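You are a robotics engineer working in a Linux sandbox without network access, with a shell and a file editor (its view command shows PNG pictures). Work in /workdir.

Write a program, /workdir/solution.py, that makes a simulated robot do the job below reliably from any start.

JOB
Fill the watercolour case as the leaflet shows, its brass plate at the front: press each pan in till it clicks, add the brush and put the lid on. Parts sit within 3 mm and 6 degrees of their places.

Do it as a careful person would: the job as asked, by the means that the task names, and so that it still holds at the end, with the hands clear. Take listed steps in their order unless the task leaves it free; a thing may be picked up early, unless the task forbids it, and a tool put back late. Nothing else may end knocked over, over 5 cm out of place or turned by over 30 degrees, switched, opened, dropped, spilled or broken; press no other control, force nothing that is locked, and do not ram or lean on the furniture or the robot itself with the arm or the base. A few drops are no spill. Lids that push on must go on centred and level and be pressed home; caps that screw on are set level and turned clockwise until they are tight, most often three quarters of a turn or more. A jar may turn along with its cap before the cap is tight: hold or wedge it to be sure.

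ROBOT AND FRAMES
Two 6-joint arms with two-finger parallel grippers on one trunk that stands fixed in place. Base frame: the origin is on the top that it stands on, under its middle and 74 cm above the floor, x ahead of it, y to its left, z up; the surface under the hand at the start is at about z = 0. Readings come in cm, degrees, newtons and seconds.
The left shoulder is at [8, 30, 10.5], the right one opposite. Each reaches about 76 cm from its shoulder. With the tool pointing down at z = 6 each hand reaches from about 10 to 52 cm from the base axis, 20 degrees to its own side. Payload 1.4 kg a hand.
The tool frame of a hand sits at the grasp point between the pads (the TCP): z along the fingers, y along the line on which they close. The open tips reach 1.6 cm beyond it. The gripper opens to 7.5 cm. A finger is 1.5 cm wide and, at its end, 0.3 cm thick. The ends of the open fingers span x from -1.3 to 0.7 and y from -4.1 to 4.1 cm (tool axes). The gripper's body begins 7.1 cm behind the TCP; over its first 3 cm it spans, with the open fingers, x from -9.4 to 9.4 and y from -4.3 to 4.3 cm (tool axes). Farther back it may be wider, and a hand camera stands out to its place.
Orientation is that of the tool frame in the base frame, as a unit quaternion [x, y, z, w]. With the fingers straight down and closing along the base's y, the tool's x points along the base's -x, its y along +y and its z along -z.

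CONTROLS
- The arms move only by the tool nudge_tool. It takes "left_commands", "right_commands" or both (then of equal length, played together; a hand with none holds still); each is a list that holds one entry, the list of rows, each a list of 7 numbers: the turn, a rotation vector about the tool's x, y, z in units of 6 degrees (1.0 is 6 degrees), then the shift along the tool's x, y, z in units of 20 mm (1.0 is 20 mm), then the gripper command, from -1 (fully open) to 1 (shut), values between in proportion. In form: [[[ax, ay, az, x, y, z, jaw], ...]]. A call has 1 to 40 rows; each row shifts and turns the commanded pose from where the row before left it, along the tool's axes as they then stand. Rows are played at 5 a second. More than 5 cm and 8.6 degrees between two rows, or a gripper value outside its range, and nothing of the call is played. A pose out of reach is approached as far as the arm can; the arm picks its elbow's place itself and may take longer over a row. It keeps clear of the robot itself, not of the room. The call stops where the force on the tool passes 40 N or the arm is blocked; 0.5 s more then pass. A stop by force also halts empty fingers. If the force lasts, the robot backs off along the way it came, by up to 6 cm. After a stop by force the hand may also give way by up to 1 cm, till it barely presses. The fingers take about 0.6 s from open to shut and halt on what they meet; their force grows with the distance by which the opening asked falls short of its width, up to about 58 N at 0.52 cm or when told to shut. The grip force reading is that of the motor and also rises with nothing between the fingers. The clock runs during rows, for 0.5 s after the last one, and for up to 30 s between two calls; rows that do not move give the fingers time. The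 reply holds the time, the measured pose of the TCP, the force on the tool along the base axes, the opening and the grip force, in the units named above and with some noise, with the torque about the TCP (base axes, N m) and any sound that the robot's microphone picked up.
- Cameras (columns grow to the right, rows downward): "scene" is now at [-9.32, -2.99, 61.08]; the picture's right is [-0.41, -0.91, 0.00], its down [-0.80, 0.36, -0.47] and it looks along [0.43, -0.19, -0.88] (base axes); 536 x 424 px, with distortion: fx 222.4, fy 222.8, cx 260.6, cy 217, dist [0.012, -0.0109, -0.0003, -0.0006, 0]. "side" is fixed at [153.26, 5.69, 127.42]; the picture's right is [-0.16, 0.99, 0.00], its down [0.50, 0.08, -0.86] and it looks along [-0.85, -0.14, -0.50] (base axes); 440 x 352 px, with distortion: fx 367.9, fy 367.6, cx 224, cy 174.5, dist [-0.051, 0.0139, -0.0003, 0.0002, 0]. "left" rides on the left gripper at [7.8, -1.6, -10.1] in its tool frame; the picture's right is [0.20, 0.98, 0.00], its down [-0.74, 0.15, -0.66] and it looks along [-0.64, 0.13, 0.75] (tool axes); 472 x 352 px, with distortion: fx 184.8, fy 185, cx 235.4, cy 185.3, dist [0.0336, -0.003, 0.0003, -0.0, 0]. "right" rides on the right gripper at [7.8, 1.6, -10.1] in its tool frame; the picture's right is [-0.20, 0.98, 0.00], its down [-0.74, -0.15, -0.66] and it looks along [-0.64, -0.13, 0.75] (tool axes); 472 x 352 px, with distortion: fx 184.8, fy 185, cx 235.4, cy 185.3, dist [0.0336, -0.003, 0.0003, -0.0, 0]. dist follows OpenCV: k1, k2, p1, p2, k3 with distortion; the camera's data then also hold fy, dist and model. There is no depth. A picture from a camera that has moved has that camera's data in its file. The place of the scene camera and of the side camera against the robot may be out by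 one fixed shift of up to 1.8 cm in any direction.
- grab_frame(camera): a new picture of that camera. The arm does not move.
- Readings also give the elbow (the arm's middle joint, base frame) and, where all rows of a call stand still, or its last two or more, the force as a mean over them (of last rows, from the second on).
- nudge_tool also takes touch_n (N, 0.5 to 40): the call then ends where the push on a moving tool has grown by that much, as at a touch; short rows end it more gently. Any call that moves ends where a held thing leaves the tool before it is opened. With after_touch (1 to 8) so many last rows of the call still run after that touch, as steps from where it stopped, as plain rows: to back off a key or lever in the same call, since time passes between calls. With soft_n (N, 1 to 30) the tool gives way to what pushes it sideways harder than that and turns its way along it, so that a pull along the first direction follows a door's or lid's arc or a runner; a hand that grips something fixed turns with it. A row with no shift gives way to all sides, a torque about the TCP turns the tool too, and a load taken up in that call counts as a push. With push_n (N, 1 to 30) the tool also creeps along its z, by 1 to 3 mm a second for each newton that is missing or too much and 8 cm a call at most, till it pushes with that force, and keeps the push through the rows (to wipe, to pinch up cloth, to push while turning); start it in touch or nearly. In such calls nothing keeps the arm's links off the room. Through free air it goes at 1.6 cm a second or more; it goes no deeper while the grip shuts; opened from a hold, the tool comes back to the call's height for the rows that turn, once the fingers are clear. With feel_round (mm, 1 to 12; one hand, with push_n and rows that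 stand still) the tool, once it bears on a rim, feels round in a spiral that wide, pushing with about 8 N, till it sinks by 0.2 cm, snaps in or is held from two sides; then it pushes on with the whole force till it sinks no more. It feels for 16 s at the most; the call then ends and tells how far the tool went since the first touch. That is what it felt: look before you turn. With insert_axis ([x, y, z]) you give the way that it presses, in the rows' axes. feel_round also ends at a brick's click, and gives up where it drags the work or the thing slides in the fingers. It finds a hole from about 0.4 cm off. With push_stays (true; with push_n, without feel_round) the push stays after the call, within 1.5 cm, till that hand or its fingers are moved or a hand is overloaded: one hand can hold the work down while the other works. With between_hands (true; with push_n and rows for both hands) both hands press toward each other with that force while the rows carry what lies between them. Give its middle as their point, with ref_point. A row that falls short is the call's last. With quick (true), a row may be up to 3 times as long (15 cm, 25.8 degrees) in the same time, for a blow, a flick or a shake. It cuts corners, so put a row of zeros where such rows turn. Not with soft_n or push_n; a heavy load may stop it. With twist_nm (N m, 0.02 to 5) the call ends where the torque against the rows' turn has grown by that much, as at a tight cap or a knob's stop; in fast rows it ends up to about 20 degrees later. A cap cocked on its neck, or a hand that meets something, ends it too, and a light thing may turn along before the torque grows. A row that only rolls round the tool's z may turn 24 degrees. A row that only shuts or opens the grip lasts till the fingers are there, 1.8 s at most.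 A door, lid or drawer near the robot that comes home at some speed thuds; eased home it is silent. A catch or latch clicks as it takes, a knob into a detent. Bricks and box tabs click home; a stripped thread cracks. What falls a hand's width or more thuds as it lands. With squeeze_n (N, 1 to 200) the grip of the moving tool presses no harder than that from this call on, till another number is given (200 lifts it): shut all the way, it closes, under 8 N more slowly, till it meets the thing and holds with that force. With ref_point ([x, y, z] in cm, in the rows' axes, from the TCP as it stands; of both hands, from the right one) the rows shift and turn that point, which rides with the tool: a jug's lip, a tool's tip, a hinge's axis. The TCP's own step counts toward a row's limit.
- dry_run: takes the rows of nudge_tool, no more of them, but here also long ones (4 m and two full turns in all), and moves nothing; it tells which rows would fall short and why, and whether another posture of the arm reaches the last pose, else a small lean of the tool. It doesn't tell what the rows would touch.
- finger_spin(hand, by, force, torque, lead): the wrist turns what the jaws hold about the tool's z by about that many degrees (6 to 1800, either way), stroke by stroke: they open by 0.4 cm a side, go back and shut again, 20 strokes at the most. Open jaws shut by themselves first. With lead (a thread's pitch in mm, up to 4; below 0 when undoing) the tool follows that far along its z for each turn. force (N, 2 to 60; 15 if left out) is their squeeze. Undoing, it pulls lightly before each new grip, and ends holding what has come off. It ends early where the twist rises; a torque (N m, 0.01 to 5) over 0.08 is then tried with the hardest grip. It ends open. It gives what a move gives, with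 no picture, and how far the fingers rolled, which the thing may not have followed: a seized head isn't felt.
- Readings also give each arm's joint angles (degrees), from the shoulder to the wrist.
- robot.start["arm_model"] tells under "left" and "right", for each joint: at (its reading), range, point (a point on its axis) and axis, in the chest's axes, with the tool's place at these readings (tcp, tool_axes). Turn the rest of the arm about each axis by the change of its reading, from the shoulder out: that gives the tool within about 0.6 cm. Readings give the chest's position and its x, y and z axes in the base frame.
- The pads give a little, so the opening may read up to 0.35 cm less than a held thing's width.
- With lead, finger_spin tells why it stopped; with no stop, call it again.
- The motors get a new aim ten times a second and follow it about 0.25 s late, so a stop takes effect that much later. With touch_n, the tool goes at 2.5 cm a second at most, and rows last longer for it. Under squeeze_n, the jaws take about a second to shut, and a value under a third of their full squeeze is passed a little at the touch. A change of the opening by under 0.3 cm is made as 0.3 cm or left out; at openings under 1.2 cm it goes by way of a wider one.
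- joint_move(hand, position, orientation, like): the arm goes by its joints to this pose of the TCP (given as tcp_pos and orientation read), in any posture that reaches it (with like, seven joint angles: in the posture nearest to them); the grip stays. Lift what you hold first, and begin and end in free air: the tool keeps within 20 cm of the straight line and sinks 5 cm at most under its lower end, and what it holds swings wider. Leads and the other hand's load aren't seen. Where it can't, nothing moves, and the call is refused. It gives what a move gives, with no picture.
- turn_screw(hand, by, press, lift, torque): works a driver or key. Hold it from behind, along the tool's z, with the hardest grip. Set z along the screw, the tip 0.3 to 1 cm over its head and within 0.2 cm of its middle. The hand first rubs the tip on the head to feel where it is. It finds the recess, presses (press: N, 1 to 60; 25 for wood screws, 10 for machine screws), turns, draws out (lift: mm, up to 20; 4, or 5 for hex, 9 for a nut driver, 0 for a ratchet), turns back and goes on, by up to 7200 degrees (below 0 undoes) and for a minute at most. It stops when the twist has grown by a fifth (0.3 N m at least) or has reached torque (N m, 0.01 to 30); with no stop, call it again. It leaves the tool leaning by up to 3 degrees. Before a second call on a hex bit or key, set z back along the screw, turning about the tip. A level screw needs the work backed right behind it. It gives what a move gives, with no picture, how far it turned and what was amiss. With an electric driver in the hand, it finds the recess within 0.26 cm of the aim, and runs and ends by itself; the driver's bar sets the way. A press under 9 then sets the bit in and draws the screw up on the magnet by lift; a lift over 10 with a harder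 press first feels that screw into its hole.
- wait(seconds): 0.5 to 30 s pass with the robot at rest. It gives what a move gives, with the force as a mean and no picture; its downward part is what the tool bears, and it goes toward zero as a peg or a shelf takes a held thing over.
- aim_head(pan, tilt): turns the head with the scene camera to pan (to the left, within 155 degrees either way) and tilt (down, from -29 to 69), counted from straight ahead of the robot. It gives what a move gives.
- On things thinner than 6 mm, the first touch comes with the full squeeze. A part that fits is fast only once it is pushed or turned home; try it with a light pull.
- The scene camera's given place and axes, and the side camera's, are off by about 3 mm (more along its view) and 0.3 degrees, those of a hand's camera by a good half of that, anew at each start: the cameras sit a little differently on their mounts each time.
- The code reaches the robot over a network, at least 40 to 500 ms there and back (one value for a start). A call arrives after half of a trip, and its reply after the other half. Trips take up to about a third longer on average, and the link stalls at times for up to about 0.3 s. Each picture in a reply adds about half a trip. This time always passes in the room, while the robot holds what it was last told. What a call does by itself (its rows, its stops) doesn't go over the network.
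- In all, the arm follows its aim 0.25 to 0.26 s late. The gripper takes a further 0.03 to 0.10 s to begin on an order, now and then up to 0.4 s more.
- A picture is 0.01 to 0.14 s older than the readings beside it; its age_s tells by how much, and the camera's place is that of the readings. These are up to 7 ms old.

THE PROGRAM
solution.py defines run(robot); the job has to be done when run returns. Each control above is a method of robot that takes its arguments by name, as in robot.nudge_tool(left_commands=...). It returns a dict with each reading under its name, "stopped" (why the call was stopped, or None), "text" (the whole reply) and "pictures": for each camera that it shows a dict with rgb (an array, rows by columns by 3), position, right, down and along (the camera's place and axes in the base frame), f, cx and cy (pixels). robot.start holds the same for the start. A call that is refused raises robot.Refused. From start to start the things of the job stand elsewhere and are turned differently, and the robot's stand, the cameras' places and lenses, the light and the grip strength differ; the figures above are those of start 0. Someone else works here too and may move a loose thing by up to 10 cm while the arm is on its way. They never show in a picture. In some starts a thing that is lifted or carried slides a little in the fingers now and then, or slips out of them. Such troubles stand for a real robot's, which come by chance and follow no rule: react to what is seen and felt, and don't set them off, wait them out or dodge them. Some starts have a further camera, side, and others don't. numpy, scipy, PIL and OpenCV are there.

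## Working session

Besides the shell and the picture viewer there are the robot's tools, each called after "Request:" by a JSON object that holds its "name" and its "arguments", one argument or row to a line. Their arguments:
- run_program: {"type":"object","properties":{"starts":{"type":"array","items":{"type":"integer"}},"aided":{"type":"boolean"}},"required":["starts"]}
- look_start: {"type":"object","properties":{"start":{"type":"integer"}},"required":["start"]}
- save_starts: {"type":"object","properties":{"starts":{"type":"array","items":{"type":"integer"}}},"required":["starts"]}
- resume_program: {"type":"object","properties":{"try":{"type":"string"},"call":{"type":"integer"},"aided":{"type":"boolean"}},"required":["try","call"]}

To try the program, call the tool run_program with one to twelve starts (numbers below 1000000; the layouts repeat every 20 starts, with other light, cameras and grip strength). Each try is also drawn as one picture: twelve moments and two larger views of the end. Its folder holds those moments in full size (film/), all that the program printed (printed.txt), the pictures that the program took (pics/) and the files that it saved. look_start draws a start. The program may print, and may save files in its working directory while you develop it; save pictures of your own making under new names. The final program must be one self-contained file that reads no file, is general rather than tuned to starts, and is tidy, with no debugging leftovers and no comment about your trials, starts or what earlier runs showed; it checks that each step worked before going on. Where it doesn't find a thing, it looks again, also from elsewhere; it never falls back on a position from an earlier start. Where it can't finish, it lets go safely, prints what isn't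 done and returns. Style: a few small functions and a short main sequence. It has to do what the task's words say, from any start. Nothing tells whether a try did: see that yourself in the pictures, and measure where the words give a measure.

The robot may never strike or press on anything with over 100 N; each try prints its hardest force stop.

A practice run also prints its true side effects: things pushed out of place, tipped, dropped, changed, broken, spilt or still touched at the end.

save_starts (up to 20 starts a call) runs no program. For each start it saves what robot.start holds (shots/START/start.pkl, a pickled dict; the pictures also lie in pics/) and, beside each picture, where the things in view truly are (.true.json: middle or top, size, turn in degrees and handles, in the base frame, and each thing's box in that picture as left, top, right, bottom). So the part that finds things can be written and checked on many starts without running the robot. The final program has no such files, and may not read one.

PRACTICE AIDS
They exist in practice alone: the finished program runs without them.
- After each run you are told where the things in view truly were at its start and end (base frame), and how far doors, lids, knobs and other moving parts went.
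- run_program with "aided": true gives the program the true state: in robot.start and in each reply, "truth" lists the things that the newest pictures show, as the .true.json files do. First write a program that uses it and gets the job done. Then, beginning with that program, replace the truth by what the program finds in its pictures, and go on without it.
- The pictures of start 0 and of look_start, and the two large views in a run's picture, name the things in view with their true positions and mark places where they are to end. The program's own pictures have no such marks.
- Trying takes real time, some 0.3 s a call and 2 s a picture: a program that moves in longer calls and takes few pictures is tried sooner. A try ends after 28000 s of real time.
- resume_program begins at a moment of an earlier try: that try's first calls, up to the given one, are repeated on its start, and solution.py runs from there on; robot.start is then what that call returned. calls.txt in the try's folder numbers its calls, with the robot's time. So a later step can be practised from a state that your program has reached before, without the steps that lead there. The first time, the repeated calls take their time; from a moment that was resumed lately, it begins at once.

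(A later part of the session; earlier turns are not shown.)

Request:
{"name": "run_program", "arguments": {
  "starts": [0,1,2,10,12,14,16,18],
  "aided": true
}}

```text
start 0: the program ran to its end; ended at 914 s after 538 calls; force stops 0; side effects: none; picture: runs/018_start0/film.png
truly, at the start (base frame, cm): watercolour case middle [27.8, -17.2, 1.9], turned -4.0 degrees; round watercolour brush middle [34.2, -57.7, 2.2], turned -75.0 degrees; clear case lid middle [30.9, -45.4, 2.7], turned 15.0 degrees; teal watercolour pan middle [25.8, 21.2, 1.9], turned -89.0 degrees; red watercolour pan middle [25.8, 15.2, 1.9], turned -89.0 degrees; black watercolour pan middle [25.9, 9.2, 1.9], turned -89.0 degrees; yellow watercolour pan middle [26.0, 3.2, 1.9], turned -89.0 degrees; brown watercolour pan middle [34.3, 21.3, 1.9], turned -89.0 degrees; blue watercolour pan middle [35.8, 15.6, 1.9], turned -112.0 degrees; white watercolour pan middle [34.4, 9.3, 1.9], turned -89.0 degrees; purple watercolour pan middle [34.5, 3.3, 1.9], turned -89.0 degrees; orange watercolour pan middle [42.8, 21.4, 1.9], turned -89.0 degrees; grey watercolour pan middle [42.8, 15.4, 1.9], turned -89.0 degrees; green watercolour pan middle [42.9, 9.4, 1.9], turned -89.0 degrees; pink watercolour pan middle [43.0, 3.4, 1.9], turned -89.0 degrees; paint pan board middle [34.4, 12.3, 0.5], turned -89.0 degrees
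truly, at the end (base frame, cm): watercolour case middle [29.0, -17.6, 1.9], turned -93.0 degrees; round watercolour brush middle [29.1, -17.6, 2.7], turned 177.0 degrees; clear case lid middle [29.1, -17.7, 5.0], turned 87.0 degrees; teal watercolour pan middle [25.5, -11.7, 2.2], turned -92.0 degrees; red watercolour pan middle [32.8, -19.7, 2.2], turned -93.0 degrees; black watercolour pan middle [24.8, -26.9, 2.2], turned -93.0 degrees; yellow watercolour pan middle [33.1, -12.1, 2.2], turned -93.0 degrees; brown watercolour pan middle [25.2, -19.3, 2.2], turned -92.0 degrees; blue watercolour pan middle [25.7, -7.9, 2.2], turned -93.0 degrees; white watercolour pan middle [33.3, -8.3, 2.2], turned -93.0 degrees; purple watercolour pan middle [32.4, -27.3, 2.2], turned -92.0 degrees; orange watercolour pan middle [32.9, -15.9, 2.2], turned -93.0 degrees; grey watercolour pan middle [25.0, -23.1, 2.2], turned -93.0 degrees; green watercolour pan middle [25.3, -15.5, 2.2], turned -93.0 degrees; pink watercolour pan middle [32.6, -23.5, 2.2], turned -93.0 degrees; lid rest board middle [31.6, -48.1, 1.1], turned -75.0 degrees
Mishap: the brush is not centred.
Done: the pans are clicked in, the brush is in and the lid is on.

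start 1: the program ran to its end; ended at 753 s after 517 calls; force stops 0; side effects: none; picture: runs/018_start1/film.png
truly, at the start (base frame, cm): watercolour case middle [26.1, -25.3, 1.9], turned 168.0 degrees; round watercolour brush middle [25.0, -68.2, 2.2], turned -96.0 degrees; clear case lid middle [26.2, -55.6, 2.7], turned -6.0 degrees; teal watercolour pan middle [21.7, 15.9, 1.9], turned -94.0 degrees; red watercolour pan middle [21.3, 10.0, 1.9], turned -94.0 degrees; black watercolour pan middle [20.9, 4.0, 1.9], turned -94.0 degrees; yellow watercolour pan middle [22.0, -1.2, 1.9], turned -118.0 degrees; brown watercolour pan middle [31.6, 15.5, 1.9], turned 21.0 degrees; blue watercolour pan middle [29.8, 9.4, 1.9], turned -94.0 degrees; white watercolour pan middle [29.3, 3.4, 1.9], turned -94.0 degrees; purple watercolour pan middle [28.9, -2.6, 1.9], turned -94.0 degrees; orange watercolour pan middle [38.6, 14.8, 1.9], turned -94.0 degrees; grey watercolour pan middle [37.6, 7.5, 1.9], turned 96.0 degrees; green watercolour pan middle [37.8, 2.8, 1.9], turned -94.0 degrees; pink watercolour pan middle [37.4, -3.2, 1.9], turned -94.0 degrees; watercolour case leaflet middle [56.5, -24.9, 13.3], turned -89.0 degrees
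truly, at the end (base frame, cm): watercolour case middle [28.8, -24.3, 1.9], turned -90.0 degrees; round watercolour brush middle [29.0, -24.5, 2.7], turned -180.0 degrees; clear case lid middle [29.0, -24.4, 5.0], turned 90.0 degrees; teal watercolour pan middle [25.1, -18.7, 2.2], turned -90.0 degrees; red watercolour pan middle [32.7, -26.2, 2.2], turned -90.0 degrees; black watercolour pan middle [25.1, -33.9, 2.2], turned -90.0 degrees; yellow watercolour pan middle [32.7, -18.6, 2.2], turned -89.0 degrees; brown watercolour pan middle [25.1, -26.3, 2.2], turned 90.0 degrees; blue watercolour pan middle [25.1, -14.9, 2.2], turned -90.0 degrees; white watercolour pan middle [32.7, -14.8, 2.2], turned -90.0 degrees; purple watercolour pan middle [32.7, -33.8, 2.2], turned -89.0 degrees; orange watercolour pan middle [32.7, -22.4, 2.2], turned 90.0 degrees; grey watercolour pan middle [25.1, -30.1, 2.2], turned 90.0 degrees; green watercolour pan middle [25.1, -22.5, 2.2], turned -90.0 degrees; pink watercolour pan middle [32.7, -30.0, 2.2], turned -90.0 degrees; lid rest board middle [26.0, -58.4, 1.1], turned -96.0 degrees
Mishap: the brush is not centred.
Done: the pans are clicked in, the brush is in and the lid is on.

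start 2: the program ran to its end; ended at 962 s after 601 calls; force stops 0; side effects: none; picture: runs/018_start2/film.png
truly, at the start (base frame, cm): watercolour case middle [35.0, -15.5, 1.9], turned -92.0 degrees; round watercolour brush middle [32.1, -54.5, 2.2], turned -97.0 degrees; clear case lid middle [33.8, -41.9, 2.7], turned -7.0 degrees; teal watercolour pan middle [24.8, 24.2, 1.9], turned -88.0 degrees; red watercolour pan middle [25.1, 18.2, 1.9], turned -88.0 degrees; black watercolour pan middle [26.7, 12.2, 1.9], turned 154.0 degrees; yellow watercolour pan middle [27.6, 6.7, 1.9], turned 86.0 degrees; brown watercolour pan middle [33.3, 24.5, 1.9], turned -88.0 degrees; blue watercolour pan middle [33.6, 18.5, 1.9], turned -88.0 degrees; white watercolour pan middle [33.8, 12.5, 1.9], turned -88.0 degrees; purple watercolour pan middle [34.1, 6.5, 1.9], turned -88.0 degrees; orange watercolour pan middle [41.8, 24.9, 1.9], turned -88.0 degrees; grey watercolour pan middle [42.1, 18.9, 1.9], turned -88.0 degrees; green watercolour pan middle [42.3, 12.9, 1.9], turned -88.0 degrees; pink watercolour pan middle [42.6, 6.9, 1.9], turned -88.0 degrees; paint pan board middle [33.7, 15.5, 0.5], turned -88.0 degrees
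truly, at the end (base frame, cm): watercolour case middle [26.2, -16.8, 1.9], turned -94.0 degrees; round watercolour brush middle [26.3, -16.9, 2.8], turned 176.0 degrees; clear case lid middle [26.4, -16.9, 5.0], turned 86.0 degrees; teal watercolour pan middle [22.9, -10.9, 2.2], turned -94.0 degrees; red watercolour pan middle [30.0, -19.0, 2.2], turned -94.0 degrees; black watercolour pan middle [21.9, -26.1, 2.2], turned 86.0 degrees; yellow watercolour pan middle [30.5, -11.4, 2.2], turned 86.0 degrees; brown watercolour pan middle [22.4, -18.5, 2.2], turned -94.0 degrees; blue watercolour pan middle [23.2, -7.1, 2.2], turned -94.0 degrees; white watercolour pan middle [30.8, -7.6, 2.2], turned -94.0 degrees; purple watercolour pan middle [29.4, -26.6, 2.2], turned -94.0 degrees; orange watercolour pan middle [30.2, -15.2, 2.2], turned -94.0 degrees; grey watercolour pan middle [22.1, -22.3, 2.2], turned -94.0 degrees; green watercolour pan middle [22.7, -14.7, 2.2], turned -94.0 degrees; pink watercolour pan middle [29.7, -22.8, 2.2], turned -94.0 degrees; lid rest board middle [33.4, -44.7, 1.1], turned -97.0 degrees
Mishap: the case is not where it was.
Mishap: the right hand did not get to its place.
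Mishap: the pink pan is not where it was.
Mishap: the pink pan is not where it was.
Mishap: the pink pan is not where it was.
Mishap: stopped in row 6 (right hand): the held thing left the tool; the commanded pose is now the measured one.
Mishap: the brush is not centred.
Done: the pans are clicked in, the brush is in and the lid is on.

start 10: the program ran to its end; ended at 1231 s after 725 calls; force stops 0; side effects: none; picture: runs/018_start10/film.png
truly, at the start (base frame, cm): watercolour case middle [31.8, -16.6, 1.9], turned -94.0 degrees; round watercolour brush middle [30.8, -55.2, 2.2], turned -91.0 degrees; clear case lid middle [30.9, -42.5, 2.7], turned -1.0 degrees; teal watercolour pan middle [25.9, 23.9, 1.9], turned -89.0 degrees; red watercolour pan middle [26.0, 17.9, 1.9], turned -89.0 degrees; black watercolour pan middle [26.1, 11.9, 1.9], turned -89.0 degrees; yellow watercolour pan middle [26.3, 5.9, 1.9], turned -89.0 degrees; brown watercolour pan middle [34.3, 24.1, 1.9], turned -89.0 degrees; blue watercolour pan middle [34.5, 18.1, 1.9], turned -89.0 degrees; white watercolour pan middle [34.6, 12.1, 1.9], turned -89.0 degrees; purple watercolour pan middle [34.8, 6.1, 1.9], turned -89.0 degrees; orange watercolour pan middle [42.8, 24.3, 1.9], turned -89.0 degrees; grey watercolour pan middle [43.0, 18.3, 1.9], turned -89.0 degrees; green watercolour pan middle [43.1, 12.3, 1.9], turned -89.0 degrees; pink watercolour pan middle [43.3, 6.3, 1.9], turned -89.0 degrees; paint pan board middle [34.6, 15.1, 0.5], turned -89.0 degrees
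truly, at the end (base frame, cm): watercolour case middle [31.8, -16.6, 1.9], turned -94.0 degrees; round watercolour brush middle [31.8, -16.6, 2.8], turned 176.0 degrees; clear case lid middle [31.9, -16.7, 5.0], turned 86.0 degrees; teal watercolour pan middle [28.5, -10.7, 2.2], turned -94.0 degrees; red watercolour pan middle [35.5, -18.8, 2.2], turned -94.0 degrees; black watercolour pan middle [27.4, -25.8, 2.2], turned -94.0 degrees; yellow watercolour pan middle [36.1, -11.2, 2.2], turned -94.0 degrees; brown watercolour pan middle [27.9, -18.2, 2.2], turned -94.0 degrees; blue watercolour pan middle [28.8, -6.9, 2.2], turned -94.0 degrees; white watercolour pan middle [36.4, -7.4, 2.2], turned -94.0 degrees; purple watercolour pan middle [35.0, -26.4, 2.2], turned -94.0 degrees; orange watercolour pan middle [35.8, -15.0, 2.2], turned -94.0 degrees; grey watercolour pan middle [27.7, -22.0, 2.2], turned -94.0 degrees; green watercolour pan middle [28.2, -14.4, 2.2], turned -94.0 degrees; pink watercolour pan middle [35.2, -22.6, 2.2], turned -94.0 degrees; lid rest board middle [30.9, -45.3, 1.1], turned -91.0 degrees
Mishap: the brush is not centred.
Mishap: the brush is not centred.
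Mishap: the case is not where it was.
Mishap: the case was not found.
Mishap: the case was not found.
Mishap: the case was not found.
Mishap: the case was not found.
Mishap: the case was not found.
Mishap: the case was not found.
Mishap: the case was not found.
Not done: the lid, because the case was not found.

start 12: the program ran to its end; ended at 854 s after 486 calls; force stops 0; side effects: none; picture: runs/018_start12/film.png
truly, at the start (base frame, cm): watercolour case middle [28.8, -27.9, 1.9], turned 10.0 degrees; round watercolour brush middle [35.3, -67.1, 2.2], turned -83.0 degrees; clear case lid middle [33.7, -54.6, 2.7], turned 7.0 degrees; teal watercolour pan middle [24.9, 11.3, 1.9], turned -87.0 degrees; red watercolour pan middle [26.8, 5.2, 1.9], turned 25.0 degrees; black watercolour pan middle [25.5, -0.7, 1.9], turned -87.0 degrees; yellow watercolour pan middle [25.9, -6.7, 1.9], turned -87.0 degrees; brown watercolour pan middle [33.4, 11.7, 1.9], turned -87.0 degrees; blue watercolour pan middle [33.7, 5.8, 1.9], turned -87.0 degrees; white watercolour pan middle [34.0, -0.2, 1.9], turned -87.0 degrees; purple watercolour pan middle [34.4, -6.2, 1.9], turned -87.0 degrees; orange watercolour pan middle [42.3, 13.9, 1.9], turned -96.0 degrees; grey watercolour pan middle [42.2, 6.2, 1.9], turned -87.0 degrees; green watercolour pan middle [42.5, 0.2, 1.9], turned -87.0 degrees; pink watercolour pan middle [42.8, -5.8, 1.9], turned -87.0 degrees; watercolour case leaflet middle [61.7, -23.5, 13.3], turned -88.0 degrees
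truly, at the end (base frame, cm): watercolour case middle [30.2, -27.9, 1.9], turned -92.0 degrees; round watercolour brush middle [30.3, -27.9, 2.7], turned 178.0 degrees; clear case lid middle [30.3, -27.9, 5.0], turned 88.0 degrees; teal watercolour pan middle [26.6, -22.1, 2.2], turned -92.0 degrees; red watercolour pan middle [34.0, -29.9, 2.2], turned 89.0 degrees; black watercolour pan middle [26.2, -37.3, 2.2], turned -92.0 degrees; yellow watercolour pan middle [34.2, -22.3, 2.2], turned -92.0 degrees; brown watercolour pan middle [26.4, -29.7, 2.2], turned -92.0 degrees; blue watercolour pan middle [26.7, -18.3, 2.2], turned -92.0 degrees; white watercolour pan middle [34.3, -18.5, 2.2], turned -92.0 degrees; purple watercolour pan middle [33.8, -37.5, 2.2], turned -91.0 degrees; orange watercolour pan middle [34.1, -26.1, 2.2], turned -91.0 degrees; grey watercolour pan middle [26.3, -33.5, 2.2], turned -92.0 degrees; green watercolour pan middle [26.5, -25.9, 2.2], turned -92.0 degrees; pink watercolour pan middle [33.9, -33.7, 2.2], turned -91.0 degrees; lid rest board middle [34.1, -57.4, 1.1], turned -83.0 degrees
Done: the pans are clicked in, the brush is in and the lid is on.

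start 14: the program ran to its end; ended at 700 s after 455 calls; force stops 0; side effects: none; picture: runs/018_start14/film.png
truly, at the start (base frame, cm): watercolour case middle [25.7, -26.0, 1.9], turned -96.0 degrees; round watercolour brush middle [19.3, -64.0, 2.2], turned -94.0 degrees; clear case lid middle [20.2, -51.3, 2.7], turned -4.0 degrees; teal watercolour pan middle [16.0, 12.7, 1.9], turned -88.0 degrees; red watercolour pan middle [16.2, 6.7, 1.9], turned -88.0 degrees; black watercolour pan middle [16.4, 0.7, 1.9], turned -88.0 degrees; yellow watercolour pan middle [16.7, -5.3, 1.9], turned -88.0 degrees; brown watercolour pan middle [24.5, 13.0, 1.9], turned -88.0 degrees; blue watercolour pan middle [23.8, 6.2, 1.9], turned 1.0 degrees; white watercolour pan middle [24.9, 1.1, 1.9], turned -88.0 degrees; purple watercolour pan middle [25.2, -4.9, 1.9], turned -88.0 degrees; orange watercolour pan middle [32.9, 13.4, 1.9], turned -88.0 degrees; grey watercolour pan middle [33.2, 7.4, 1.9], turned -88.0 degrees; green watercolour pan middle [33.4, 1.4, 1.9], turned -88.0 degrees; pink watercolour pan middle [33.7, -4.6, 1.9], turned -88.0 degrees; watercolour case leaflet middle [51.4, -23.4, 13.3], turned -88.0 degrees
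truly, at the end (base frame, cm): watercolour case middle [28.4, -26.0, 1.9], turned -90.0 degrees; round watercolour brush middle [28.4, -26.0, 2.7], turned -180.0 degrees; clear case lid middle [28.6, -26.1, 5.0], turned 90.0 degrees; teal watercolour pan middle [24.7, -20.3, 2.2], turned -90.0 degrees; red watercolour pan middle [32.3, -27.9, 2.2], turned -90.0 degrees; black watercolour pan middle [24.7, -35.5, 2.2], turned -90.0 degrees; yellow watercolour pan middle [32.3, -20.3, 2.2], turned -90.0 degrees; brown watercolour pan middle [24.7, -27.9, 2.2], turned -90.0 degrees; blue watercolour pan middle [24.6, -16.5, 2.2], turned 91.0 degrees; white watercolour pan middle [32.2, -16.5, 2.2], turned -90.0 degrees; purple watercolour pan middle [32.3, -35.5, 2.2], turned -90.0 degrees; orange watercolour pan middle [32.3, -24.1, 2.2], turned 90.0 degrees; grey watercolour pan middle [24.7, -31.7, 2.2], turned -89.0 degrees; green watercolour pan middle [24.7, -24.1, 2.2], turned -90.0 degrees; pink watercolour pan middle [32.3, -31.7, 2.2], turned -90.0 degrees; lid rest board middle [20.0, -54.1, 1.1], turned -94.0 degrees
Done: the pans are clicked in, the brush is in and the lid is on.

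start 16: the program ran to its end; ended at 441 s after 270 calls; force stops 0; side effects: none; picture: runs/018_start16/film.png
truly, at the start (base frame, cm): watercolour case middle [22.9, -20.1, 1.9], turned -98.0 degrees; round watercolour brush middle [18.3, -61.3, 2.2], turned -108.0 degrees; clear case lid middle [22.1, -49.2, 2.7], turned -18.0 degrees; teal watercolour pan middle [16.7, 19.5, 1.9], turned -97.0 degrees; red watercolour pan middle [16.0, 13.6, 1.9], turned -97.0 degrees; black watercolour pan middle [15.3, 7.6, 1.9], turned -97.0 degrees; yellow watercolour pan middle [15.4, 2.3, 1.9], turned 68.0 degrees; brown watercolour pan middle [25.1, 18.5, 1.9], turned -97.0 degrees; blue watercolour pan middle [24.4, 12.5, 1.9], turned -97.0 degrees; white watercolour pan middle [23.7, 6.6, 1.9], turned -97.0 degrees; purple watercolour pan middle [23.0, 0.6, 1.9], turned -97.0 degrees; orange watercolour pan middle [33.6, 17.5, 1.9], turned -97.0 degrees; grey watercolour pan middle [32.9, 11.5, 1.9], turned -97.0 degrees; green watercolour pan middle [32.1, 5.6, 1.9], turned -97.0 degrees; pink watercolour pan middle [31.4, -0.4, 1.9], turned -97.0 degrees; watercolour case leaflet middle [50.7, -20.0, 13.3], turned -90.0 degrees
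truly, at the end (base frame, cm): watercolour case middle [26.2, -21.0, 1.9], turned -75.0 degrees; round watercolour brush middle [18.3, -61.3, 2.2], turned -108.0 degrees; clear case lid middle [22.1, -49.2, 2.7], turned -18.0 degrees; teal watercolour pan middle [16.7, 19.5, 1.9], turned -97.0 degrees; red watercolour pan middle [30.4, -21.9, 2.2], turned -75.0 degrees; black watercolour pan middle [15.3, 7.6, 1.9], turned -97.0 degrees; yellow watercolour pan middle [28.5, -14.5, 2.2], turned 105.0 degrees; brown watercolour pan middle [25.1, 18.5, 1.9], turned -97.0 degrees; blue watercolour pan middle [20.2, -12.7, 2.2], turned -76.0 degrees; white watercolour pan middle [27.6, -10.8, 2.2], turned -75.0 degrees; purple watercolour pan middle [32.4, -29.2, 2.2], turned -76.0 degrees; orange watercolour pan middle [29.5, -18.2, 2.2], turned 104.0 degrees; grey watercolour pan middle [32.9, 11.5, 1.9], turned -97.0 degrees; green watercolour pan middle [22.1, -20.1, 2.2], turned -76.0 degrees; pink watercolour pan middle [31.4, -25.5, 2.2], turned -76.0 degrees; lid rest board middle [21.3, -51.9, 1.1], turned -108.0 degrees
Mishap: the pink pan is not where it was.
Mishap: the teal pan is out of reach.
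Mishap: the teal pan is out of reach.
Mishap: the teal pan is out of reach.
Mishap: the teal pan is out of reach.
Mishap: the teal pan is out of reach.
Mishap: the teal pan is out of reach.
Mishap: the teal pan is out of reach.
Mishap: the teal pan is out of reach.
Not done: the teal pan, the brown pan, the grey pan, the black pan, the brush, the lid, because the teal pan is out of reach.

start 18: the program ran to its end; ended at 801 s after 481 calls; force stops 0; side effects: none; picture: runs/018_start18/film.png
truly, at the start (base frame, cm): watercolour case middle [29.1, -9.7, 1.9], turned -91.0 degrees; round watercolour brush middle [34.0, -48.2, 2.2], turned -84.0 degrees; clear case lid middle [32.7, -35.6, 2.7], turned 6.0 degrees; teal watercolour pan middle [26.1, 28.9, 1.9], turned -17.0 degrees; red watercolour pan middle [24.7, 23.0, 1.9], turned -88.0 degrees; black watercolour pan middle [24.9, 17.0, 1.9], turned -88.0 degrees; yellow watercolour pan middle [25.1, 11.0, 1.9], turned -88.0 degrees; brown watercolour pan middle [33.0, 29.3, 1.9], turned -88.0 degrees; blue watercolour pan middle [33.2, 23.3, 1.9], turned -88.0 degrees; white watercolour pan middle [33.4, 17.3, 1.9], turned -88.0 degrees; purple watercolour pan middle [33.6, 11.3, 1.9], turned -88.0 degrees; orange watercolour pan middle [41.5, 29.6, 1.9], turned -88.0 degrees; grey watercolour pan middle [41.7, 23.6, 1.9], turned -88.0 degrees; green watercolour pan middle [41.9, 17.6, 1.9], turned -88.0 degrees; pink watercolour pan middle [42.1, 11.6, 1.9], turned -88.0 degrees; paint pan board middle [33.3, 20.3, 0.5], turned -88.0 degrees
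truly, at the end (base frame, cm): watercolour case middle [27.2, -8.9, 1.9], turned -79.0 degrees; round watercolour brush middle [34.0, -48.2, 2.2], turned -84.0 degrees; clear case lid middle [32.7, -35.6, 2.7], turned 6.0 degrees; teal watercolour pan middle [26.1, 28.9, 1.9], turned -17.0 degrees; red watercolour pan middle [31.3, -10.0, 2.2], turned -79.0 degrees; black watercolour pan middle [24.9, 17.0, 1.9], turned -88.0 degrees; yellow watercolour pan middle [29.9, -2.5, 2.2], turned -79.0 degrees; brown watercolour pan middle [33.0, 29.3, 1.9], turned -88.0 degrees; blue watercolour pan middle [24.7, 11.2, 1.9], turned -91.0 degrees; white watercolour pan middle [29.1, 1.2, 2.2], turned -79.0 degrees; purple watercolour pan middle [32.8, -17.4, 2.2], turned -79.0 degrees; orange watercolour pan middle [30.6, -6.2, 2.2], turned -79.0 degrees; grey watercolour pan middle [41.7, 23.6, 1.9], turned -88.0 degrees; green watercolour pan middle [41.9, 17.6, 1.9], turned -88.0 degrees; pink watercolour pan middle [32.1, -13.7, 2.2], turned -78.0 degrees; paint pan board middle [33.3, 20.3, 0.5], turned -88.0 degrees
Mishap: the case is not where it was.
Mishap: the case is not where it was.
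Mishap: the case is not where it was.
Mishap: the case is not where it was.
Mishap: the case is not where it was.
Mishap: the case is not where it was.
Mishap: the case is not where it was.
Mishap: the case is not where it was.
Not done: the blue pan, the teal pan, the green pan, the brown pan, the grey pan, the black pan, the brush, the lid, because the case is not where it was.
```

```bash
cd /workdir && wc -l src/*.py && cat src/a_geo.py src/b_mod.py src/b_vis.py
```

```text
   78 src/a_geo.py
   75 src/b_mod.py
  167 src/b_vis.py
   69 src/b_w_find.py
  251 src/c_arm.py
  484 src/d_job.py
 1124 total
"""Fills the watercolour case as its leaflet shows: twelve pans, then the brush, then the lid.

Things are modelled as coloured boxes. The head camera finds them roughly; the hand cameras fit
the models to their edges, which also tells how far the arm's readings are out. Lengths are in cm,
angles in degrees, and a pose is a 4 x 4 matrix.
"""
import itertools
from contextlib import suppress

import cv2
import numpy as np
from numpy.linalg import inv, norm
from scipy import ndimage
from scipy.optimize import least_squares
from scipy.spatial.transform import Rotation


class Trouble(Exception):
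    """A step did not work."""


# ---------------------------------------------------------------- poses

def pose(position=(0, 0, 0), rotation=np.eye(3)):
    matrix = np.eye(4)
    matrix[:3, :3], matrix[:3, 3] = rotation, position
    return matrix


def shift(x=0, y=0, z=0):
    return pose((x, y, z))


def turn(axes, angles):
    return pose(rotation=Rotation.from_euler(axes, angles, degrees=True).as_matrix())


def flat(x, y, z, yaw):
    return shift(x, y, z) @ turn("Z", yaw)


def twist(change):
    return pose(change[3:], Rotation.from_rotvec(change[:3], degrees=True).as_matrix())


def untwist(matrix):
    return np.r_[Rotation.from_matrix(matrix[:3, :3]).as_rotvec(degrees=True), matrix[:3, 3]]


def apply(matrix, points):
    return np.asarray(points, float) @ matrix[:3, :3].T + matrix[:3, 3]


def yaw_of(matrix):
    return np.degrees(np.arctan2(matrix[1, 0], matrix[0, 0]))


def tilt_of(matrix):
    return np.degrees(np.arccos(np.clip(matrix[2, 2], -1, 1)))


def level(matrix):
    return flat(*matrix[:3, 3], yaw_of(matrix))


def settled(matrix):
    """The pose of a thing that lies flat, unless it clearly leans."""
    return level(matrix) if tilt_of(matrix) < 6 else matrix


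def wrap(angle):
    return (angle + 180) % 360 - 180


def apart(a, b):
    return norm(a[:2, 3] - b[:2, 3])


# ---------------------------------------------------------------- what the things look like

TABLE, WOOD, STEEL, PLASTIC, DARK = (185, 158, 120), (135, 85, 55), (190, 188, 183), (191, 185, 174), (60, 60, 60)
BRASS, BEECH, LACQUER, HAIR = (170, 135, 30), (200, 125, 65), (155, 42, 45), (110, 70, 35)
PAINTS = {"white": (245, 236, 216), "yellow": (246, 203, 55), "orange": (237, 120, 48), "red": (189, 46, 46),
          "pink": (255, 152, 180), "purple": (122, 80, 158), "blue": (56, 85, 156), "teal": (48, 151, 139),
          "green": (85, 160, 60), "brown": (117, 73, 48), "grey": (138, 135, 127), "black": (50, 48, 46)}
PAN_WIDTH, PAN_LENGTH, PAN_HEIGHT = 3.0, 4.4, 1.9
FLOOR, PLATE, CRADLE, WALL = 1.2, 1.7, 2.65, 3.8   # heights in the case; the brush's axis lies at CRADLE
PITCH = 3.8      # between the pockets of a row, and from the middle to each row
LIP = .5         # the lid reaches this far down into the case
BOARD, RESTS = .9, 2.2   # heights of the boards that the parts lie on, and of the brush's axis


def block(x, y, z, colour):
    return np.array(list(itertools.product(x, y, z)), float), colour


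def both(half):
    return -half, half


def placed(where, solids):
    return [(apply(where, corners), colour) for corners, colour in solids]


def frame(x, y, thickness, height, colour):
    return [solid for s in (-1, 1) for solid in (block(both(x), ((y - thickness) * s, y * s), (0, height), colour),
                                                 block(((x - thickness) * s, x * s), both(y), (0, height), colour))]


def pan_model(colour):
    x, y, paint = PAN_WIDTH / 2, PAN_LENGTH / 2, tuple(.85 * value for value in PAINTS[colour])   # in the hand's shade
    return [block(both(x), both(y), (0, .8), PLASTIC), block(both(x), both(y), (.8, 1.73), paint),
            block(both(x), both(y), (1.73, 1.75), PLASTIC), block(both(x - .15), both(y - .15), (1.75, PAN_HEIGHT), paint)]


def pocket(colour):
    """Where the leaflet puts a pan. The case's x runs along it and its y to the back, away from the brass plate."""
    row, column = divmod(list(PAINTS).index(colour), 6)
    return shift((column - 2.5) * PITCH, PITCH * (1 - 2 * row), FLOOR)


def case_model(seated=()):
    level, x, y = (FLOOR + .1, PLATE), 1.54, 2.24
    solids = frame(12.5, 8.8, .78, WALL, WOOD)
    solids += [block(both(12.5), both(8.8), (0, level[0]), WOOD), block(both(11.7), both(PITCH - y), level, STEEL)]
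    solids += [block((i * PITCH - PITCH / 2 + x, i * PITCH + PITCH / 2 - x), both(8), level, STEEL) for i in range(-2, 3)]
    for s in (-1, 1):
        solids += [block(both(11.72), ((PITCH + y) * s, 8.02 * s), level, STEEL),
                   block(((2.5 * PITCH + x) * s, 11.72 * s), both(8.02), level, STEEL)]
    return solids + [solid for colour in seated for solid in placed(pocket(colour), pan_model(colour)[1:])]


def lid_model():
    """What shows of the clear lid: its lip and its knob."""
    knob = [block(both(r), both(.414 * r), z, BEECH) for r, z in ((1, (.8, 2.05)), (1.4, (2.05, 3.5)))]
    return frame(11.65, 7.92, .42, LIP, BEECH) + [solid for k in range(4) for solid in placed(turn("Z", 45 * k), knob)]


def brush_model():
    """x points to the bristles."""
    radii = [(-9.56, .31), (-2.36, .55), (4.6, .5), (7.11, .36), (7.82, .45), (9.34, .05)]
    return [(np.array([(x, i * r, j * r * .4) for x, r in ends for i in (-1, 1) for j in (-1, 1)]), colour)
            for *ends, colour in zip(radii, radii[1:], (LACQUER, LACQUER, STEEL, HAIR, HAIR))]


def finger_model(gap):
    """The two fingertips, then the two roots, in the tool frame."""
    levels = [(1.47, -.48, .67, .26), (-1.6, -3.0, .71, .78), (-6.8, -5.2, 2.1, 2.0)]  # z, least x, most x, thickness
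    return [(np.array([(level[i], side * (gap / 2 + j * level[3]), level[0])
                       for i in (1, 2) for j in (0, 1) for level in levels[k:k + 2]]), DARK)
            for k in (0, 1) for side in (-1, 1)]


# ---------------------------------------------------------------- fitting models to pictures

EDGES = np.array([(i, j) for i, j in itertools.combinations(range(8), 2) if i ^ j in (1, 2, 4)])
FACES = np.array([[0, 1, 2], [4, 5, 6], [0, 1, 4], [2, 3, 6], [0, 2, 4], [1, 3, 5]])  # the top comes last
SHADES = np.array([.62, .62, .62, .62, .62, 1])
SHADED = WOOD, BEECH, STEEL, DARK, LACQUER, HAIR   # the sides of a pan look no darker than its top
CONTRAST = np.float32([[2, -2, 0], [0, -1.5, 1.5], [1 / 3, 1 / 3, 1 / 3]]).T / 130


def camera_pose(data):
    axes = np.array([data["right"], data["down"], data["along"]]).T
    return pose(data["position"], Rotation.from_matrix(axes).as_matrix())


def sample(image, pixels):
    pixels = pixels.astype(np.float32)
    return cv2.remap(image, pixels[..., 0], pixels[..., 1], cv2.INTER_LINEAR)


def tones(rgb):
    """Redness, yellowness and brightness, on a log scale."""
    return np.log(np.asarray(rgb, float) + 20) @ np.array([[1, -1, 0], [0, 1, -1], [1 / 3] * 3]).T


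def alike(rgb, colour):
    wanted = tones(colour)
    spread = .06 + .16 * norm(wanted[:2])
    return np.exp(-np.square((tones(rgb) - wanted) / [spread, spread, .3]).sum(-1) / 2)


class Picture:
    """An undistorted picture with its colours balanced on the wooden top, and its camera's pose."""

    def __init__(self, data):
        self.lens = np.array([[data["f"], 0, data["cx"]], [0, data.get("fy", data["f"]), data["cy"]], [0, 0, 1.0]])
        distortion = np.array(data.get("dist", np.zeros(5)), float)
        self.rgb = cv2.undistort(np.float32(data["rgb"]), self.lens, distortion)
        for _ in range(3):
            coarse = self.rgb[::4, ::4].reshape(-1, 3)
            wooden = alike(coarse, TABLE)
            self.rgb *= TABLE / np.median(coarse[wooden >= np.quantile(wooden, .75)], axis=0)
        inside = cv2.undistort(np.ones(self.rgb.shape[:2], np.uint8), self.lens, distortion)
        self.clear = cv2.erode(inside, np.ones((9, 9)), borderValue=0)
        self.place = camera_pose(data)
        self.in_the_way = []

    def project(self, points):
        seen = apply(inv(self.place), points) @ self.lens.T
        return seen[..., :2] / np.maximum(seen[..., 2:], .1)

    def rays(self, pixels):
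        return np.dstack([pixels, np.ones(pixels.shape[:2])]) @ (self.place[:3, :3] @ inv(self.lens)).T

    def hide(self, solids, margin):
        """Leaves the pixels that the solids cover out of all fits."""
        covered = np.zeros_like(self.clear)
        for corners, _ in solids:
            cv2.fillConvexPoly(covered, cv2.convexHull(np.int32(self.project(corners).round())), 1)
        self.clear[cv2.dilate(covered, np.ones((2 * margin + 1,) * 2)) > 0] = 0

    def render(self, solids, pixels):
        """Depth and colour that the solids would show at these pixels."""
        rays = self.rays(pixels).reshape(-1, 3).astype(np.float32)
        u, v = pixels.reshape(-1, 2).T.copy()
        depth, colours = np.full(len(rays), 1e3), np.full((len(rays), 3), TABLE, np.float32)
        for corners, colour in solids:
            outline = self.project(corners)
            low, high = outline.min(0), outline.max(0)
            near = np.flatnonzero((u > low[0]) & (u < high[0]) & (v > low[1]) & (v < high[1]))
            a, b, c = corners[FACES.T]
            normals = np.cross(b - a, c - a)
            normals *= np.sign(((a - corners.mean(0)) * normals).sum(1))[:, None]
            slopes = normals @ rays[near].T + 1e-12
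            meets = ((a - self.place[:3, 3]) * normals).sum(1)[:, None] / slopes
            entries = np.where(slopes < 0, meets, 0)
            entry = entries.max(0)
            hit = (entry < np.where(slopes > 0, meets, 1e3).min(0)) & (entry < depth[near])
            depth[near[hit]] = entry[hit]
            colours[near[hit]] = SHADES[entries[:, hit].argmax(0), None] * colour if colour in SHADED else colour
        return depth.reshape(pixels.shape[:2]), colours.reshape(*pixels.shape[:2], 3)


def edge_points(solids, spacing):
    ends = np.concatenate([corners[EDGES] for corners, _ in solids])
    spans = ends[:, 1] - ends[:, 0]
    counts = (norm(spans, axis=1) / spacing).astype(int)
    which = np.repeat(np.arange(len(ends)), counts)
    share = (np.concatenate([np.arange(count) for count in counts]) + .5) / counts[which]
    return ends[which, 0] + share[:, None] * spans[which], spans[which]


def match_edges(picture, solids, around, reach, spacing):
    """For points on the visible edges: how well the picture matches at each half pixel across the edge."""
    points, spans = edge_points(solids, spacing)
    pixels = picture.project(points)
    along = picture.project(points + .01 * spans) - pixels
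    along /= norm(along, axis=1, keepdims=True) + 1e-9
    across = along[:, ::-1] * [1, -1]
    scene = solids + around + picture.in_the_way

    def strip(keep, steps):
        return pixels[keep, None] + np.asarray(steps)[:, None] * across[keep, None]

    keep = np.flatnonzero(sample(picture.clear, pixels[None])[0])
    if len(keep):
        depth, colours = picture.render(scene, strip(keep, [-.1, .1]))
        visible = depth.min(1) > apply(inv(picture.place), points[keep])[:, 2] - .1
        keep = keep[visible & (norm((colours[:, 0] - colours[:, 1]) @ CONTRAST, axis=1) > .25)]
    if len(keep) < 12:
        return None
    window = np.hanning(21)[1:-1]
    model = ndimage.gaussian_filter1d(picture.render(scene, strip(keep, np.arange(-4.75, 5, .5)))[1], 2, axis=1)
    model = np.diff(model @ CONTRAST, axis=1) * window[:, None]
    line = strip(keep, np.arange(-4.75 - reach, 5 + reach, .5))
    seen = sum(sample(picture.rgb, line + k * along[keep, None]) for k in (-1, 0, 1)) @ CONTRAST / 3
    seen = np.lib.stride_tricks.sliding_window_view(np.diff(seen, axis=1), len(window), axis=1)
    size = norm(model, axis=(1, 2))[:, None] + 1e-6
    response = np.einsum("nsck,nkc->ns", seen, model) / size
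    likeness = response / (np.sqrt(np.einsum("nsck,k->ns", seen ** 2, window)) + .15 * size)
    return points[keep], across[keep], response, likeness


def nearest_peaks(response, likeness, expected, width):
    """Where each edge point is seen, near where it is expected, and with what weight."""
    steps = (np.arange(1, response.shape[1] - 1) - (response.shape[1] - 1) / 2) / 2
    before, here, after = response[:, :-2], response[:, 1:-1], response[:, 2:]
    merit = (here > before) * (here >= after) * np.clip(likeness[:, 1:-1] - .2, 0, 1)
    best = np.arange(len(here)), (merit * np.exp(-((steps - expected[:, None]) / width) ** 2 / 4.5)).argmax(1)
    found = steps[best[1]] + np.clip((before - after)[best] / np.minimum((before - 2 * here + after)[best], -1e-9), -1, 1) / 4
    return found, merit[best] / (1 + ((found - expected) / width) ** 2) ** 2


def fit(picture, guess, solids, play, off=.6, around=()):
    """The pose at which the solids match the picture, and the share of their edges that then do.

    play says how far the guess may be out: three turns and three shifts, in the thing's own axes.
    The edges are sought up to off cm from where the guess puts them.
    """
    scale = picture.lens[0, 0] / norm(guess[:3, 3] - picture.place[:3, 3])
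    spacing = np.clip(np.ptp(np.vstack([corners for corners, _ in solids])) / 8, 1.6, 3) / scale
    change, prior, share = np.zeros(6), np.diag(1 / np.square(play)), 0
    for reach in (int(np.clip(off * scale, 5, 20)), 4, 3):
        start, current = change, guess @ twist(change)
        matched = match_edges(picture, placed(current, solids), list(around), reach, spacing)
        if matched is None:
            return current, 0
        points, across, response, likeness = matched
        own, pixels = apply(inv(current), points), picture.project(points)

        def moved(trial):
            return ((picture.project(apply(guess @ twist(trial), own)) - pixels) * across).sum(1)

        slopes = np.stack([moved(start + step) * 1e3 for step in np.eye(6) * 1e-3], 1)
        expected = np.zeros(len(points))
        if reach > 4:
            shifts = np.mgrid[-reach:reach + 1, -reach:reach + 1].reshape(2, -1).T @ across.T
            columns = np.clip(np.rint(2 * (shifts + reach)).astype(int), 0, 4 * reach)
            expected = shifts[np.maximum(likeness, 0)[np.arange(len(points)), columns].sum(1).argmax()]
        for width in (4, 3, 2, 1.5, 1) if reach > 4 else (1.5, 1, .8, .8):
            found, weight = nearest_peaks(response, likeness, expected, width)
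            change = change + np.linalg.solve(slopes.T @ (slopes * weight[:, None]) + prior,
                                              slopes.T @ (weight * (found - moved(change))) - prior @ change)
            expected = moved(change)
        share = np.mean(weight > .15)
    return guess @ twist(change), share
```

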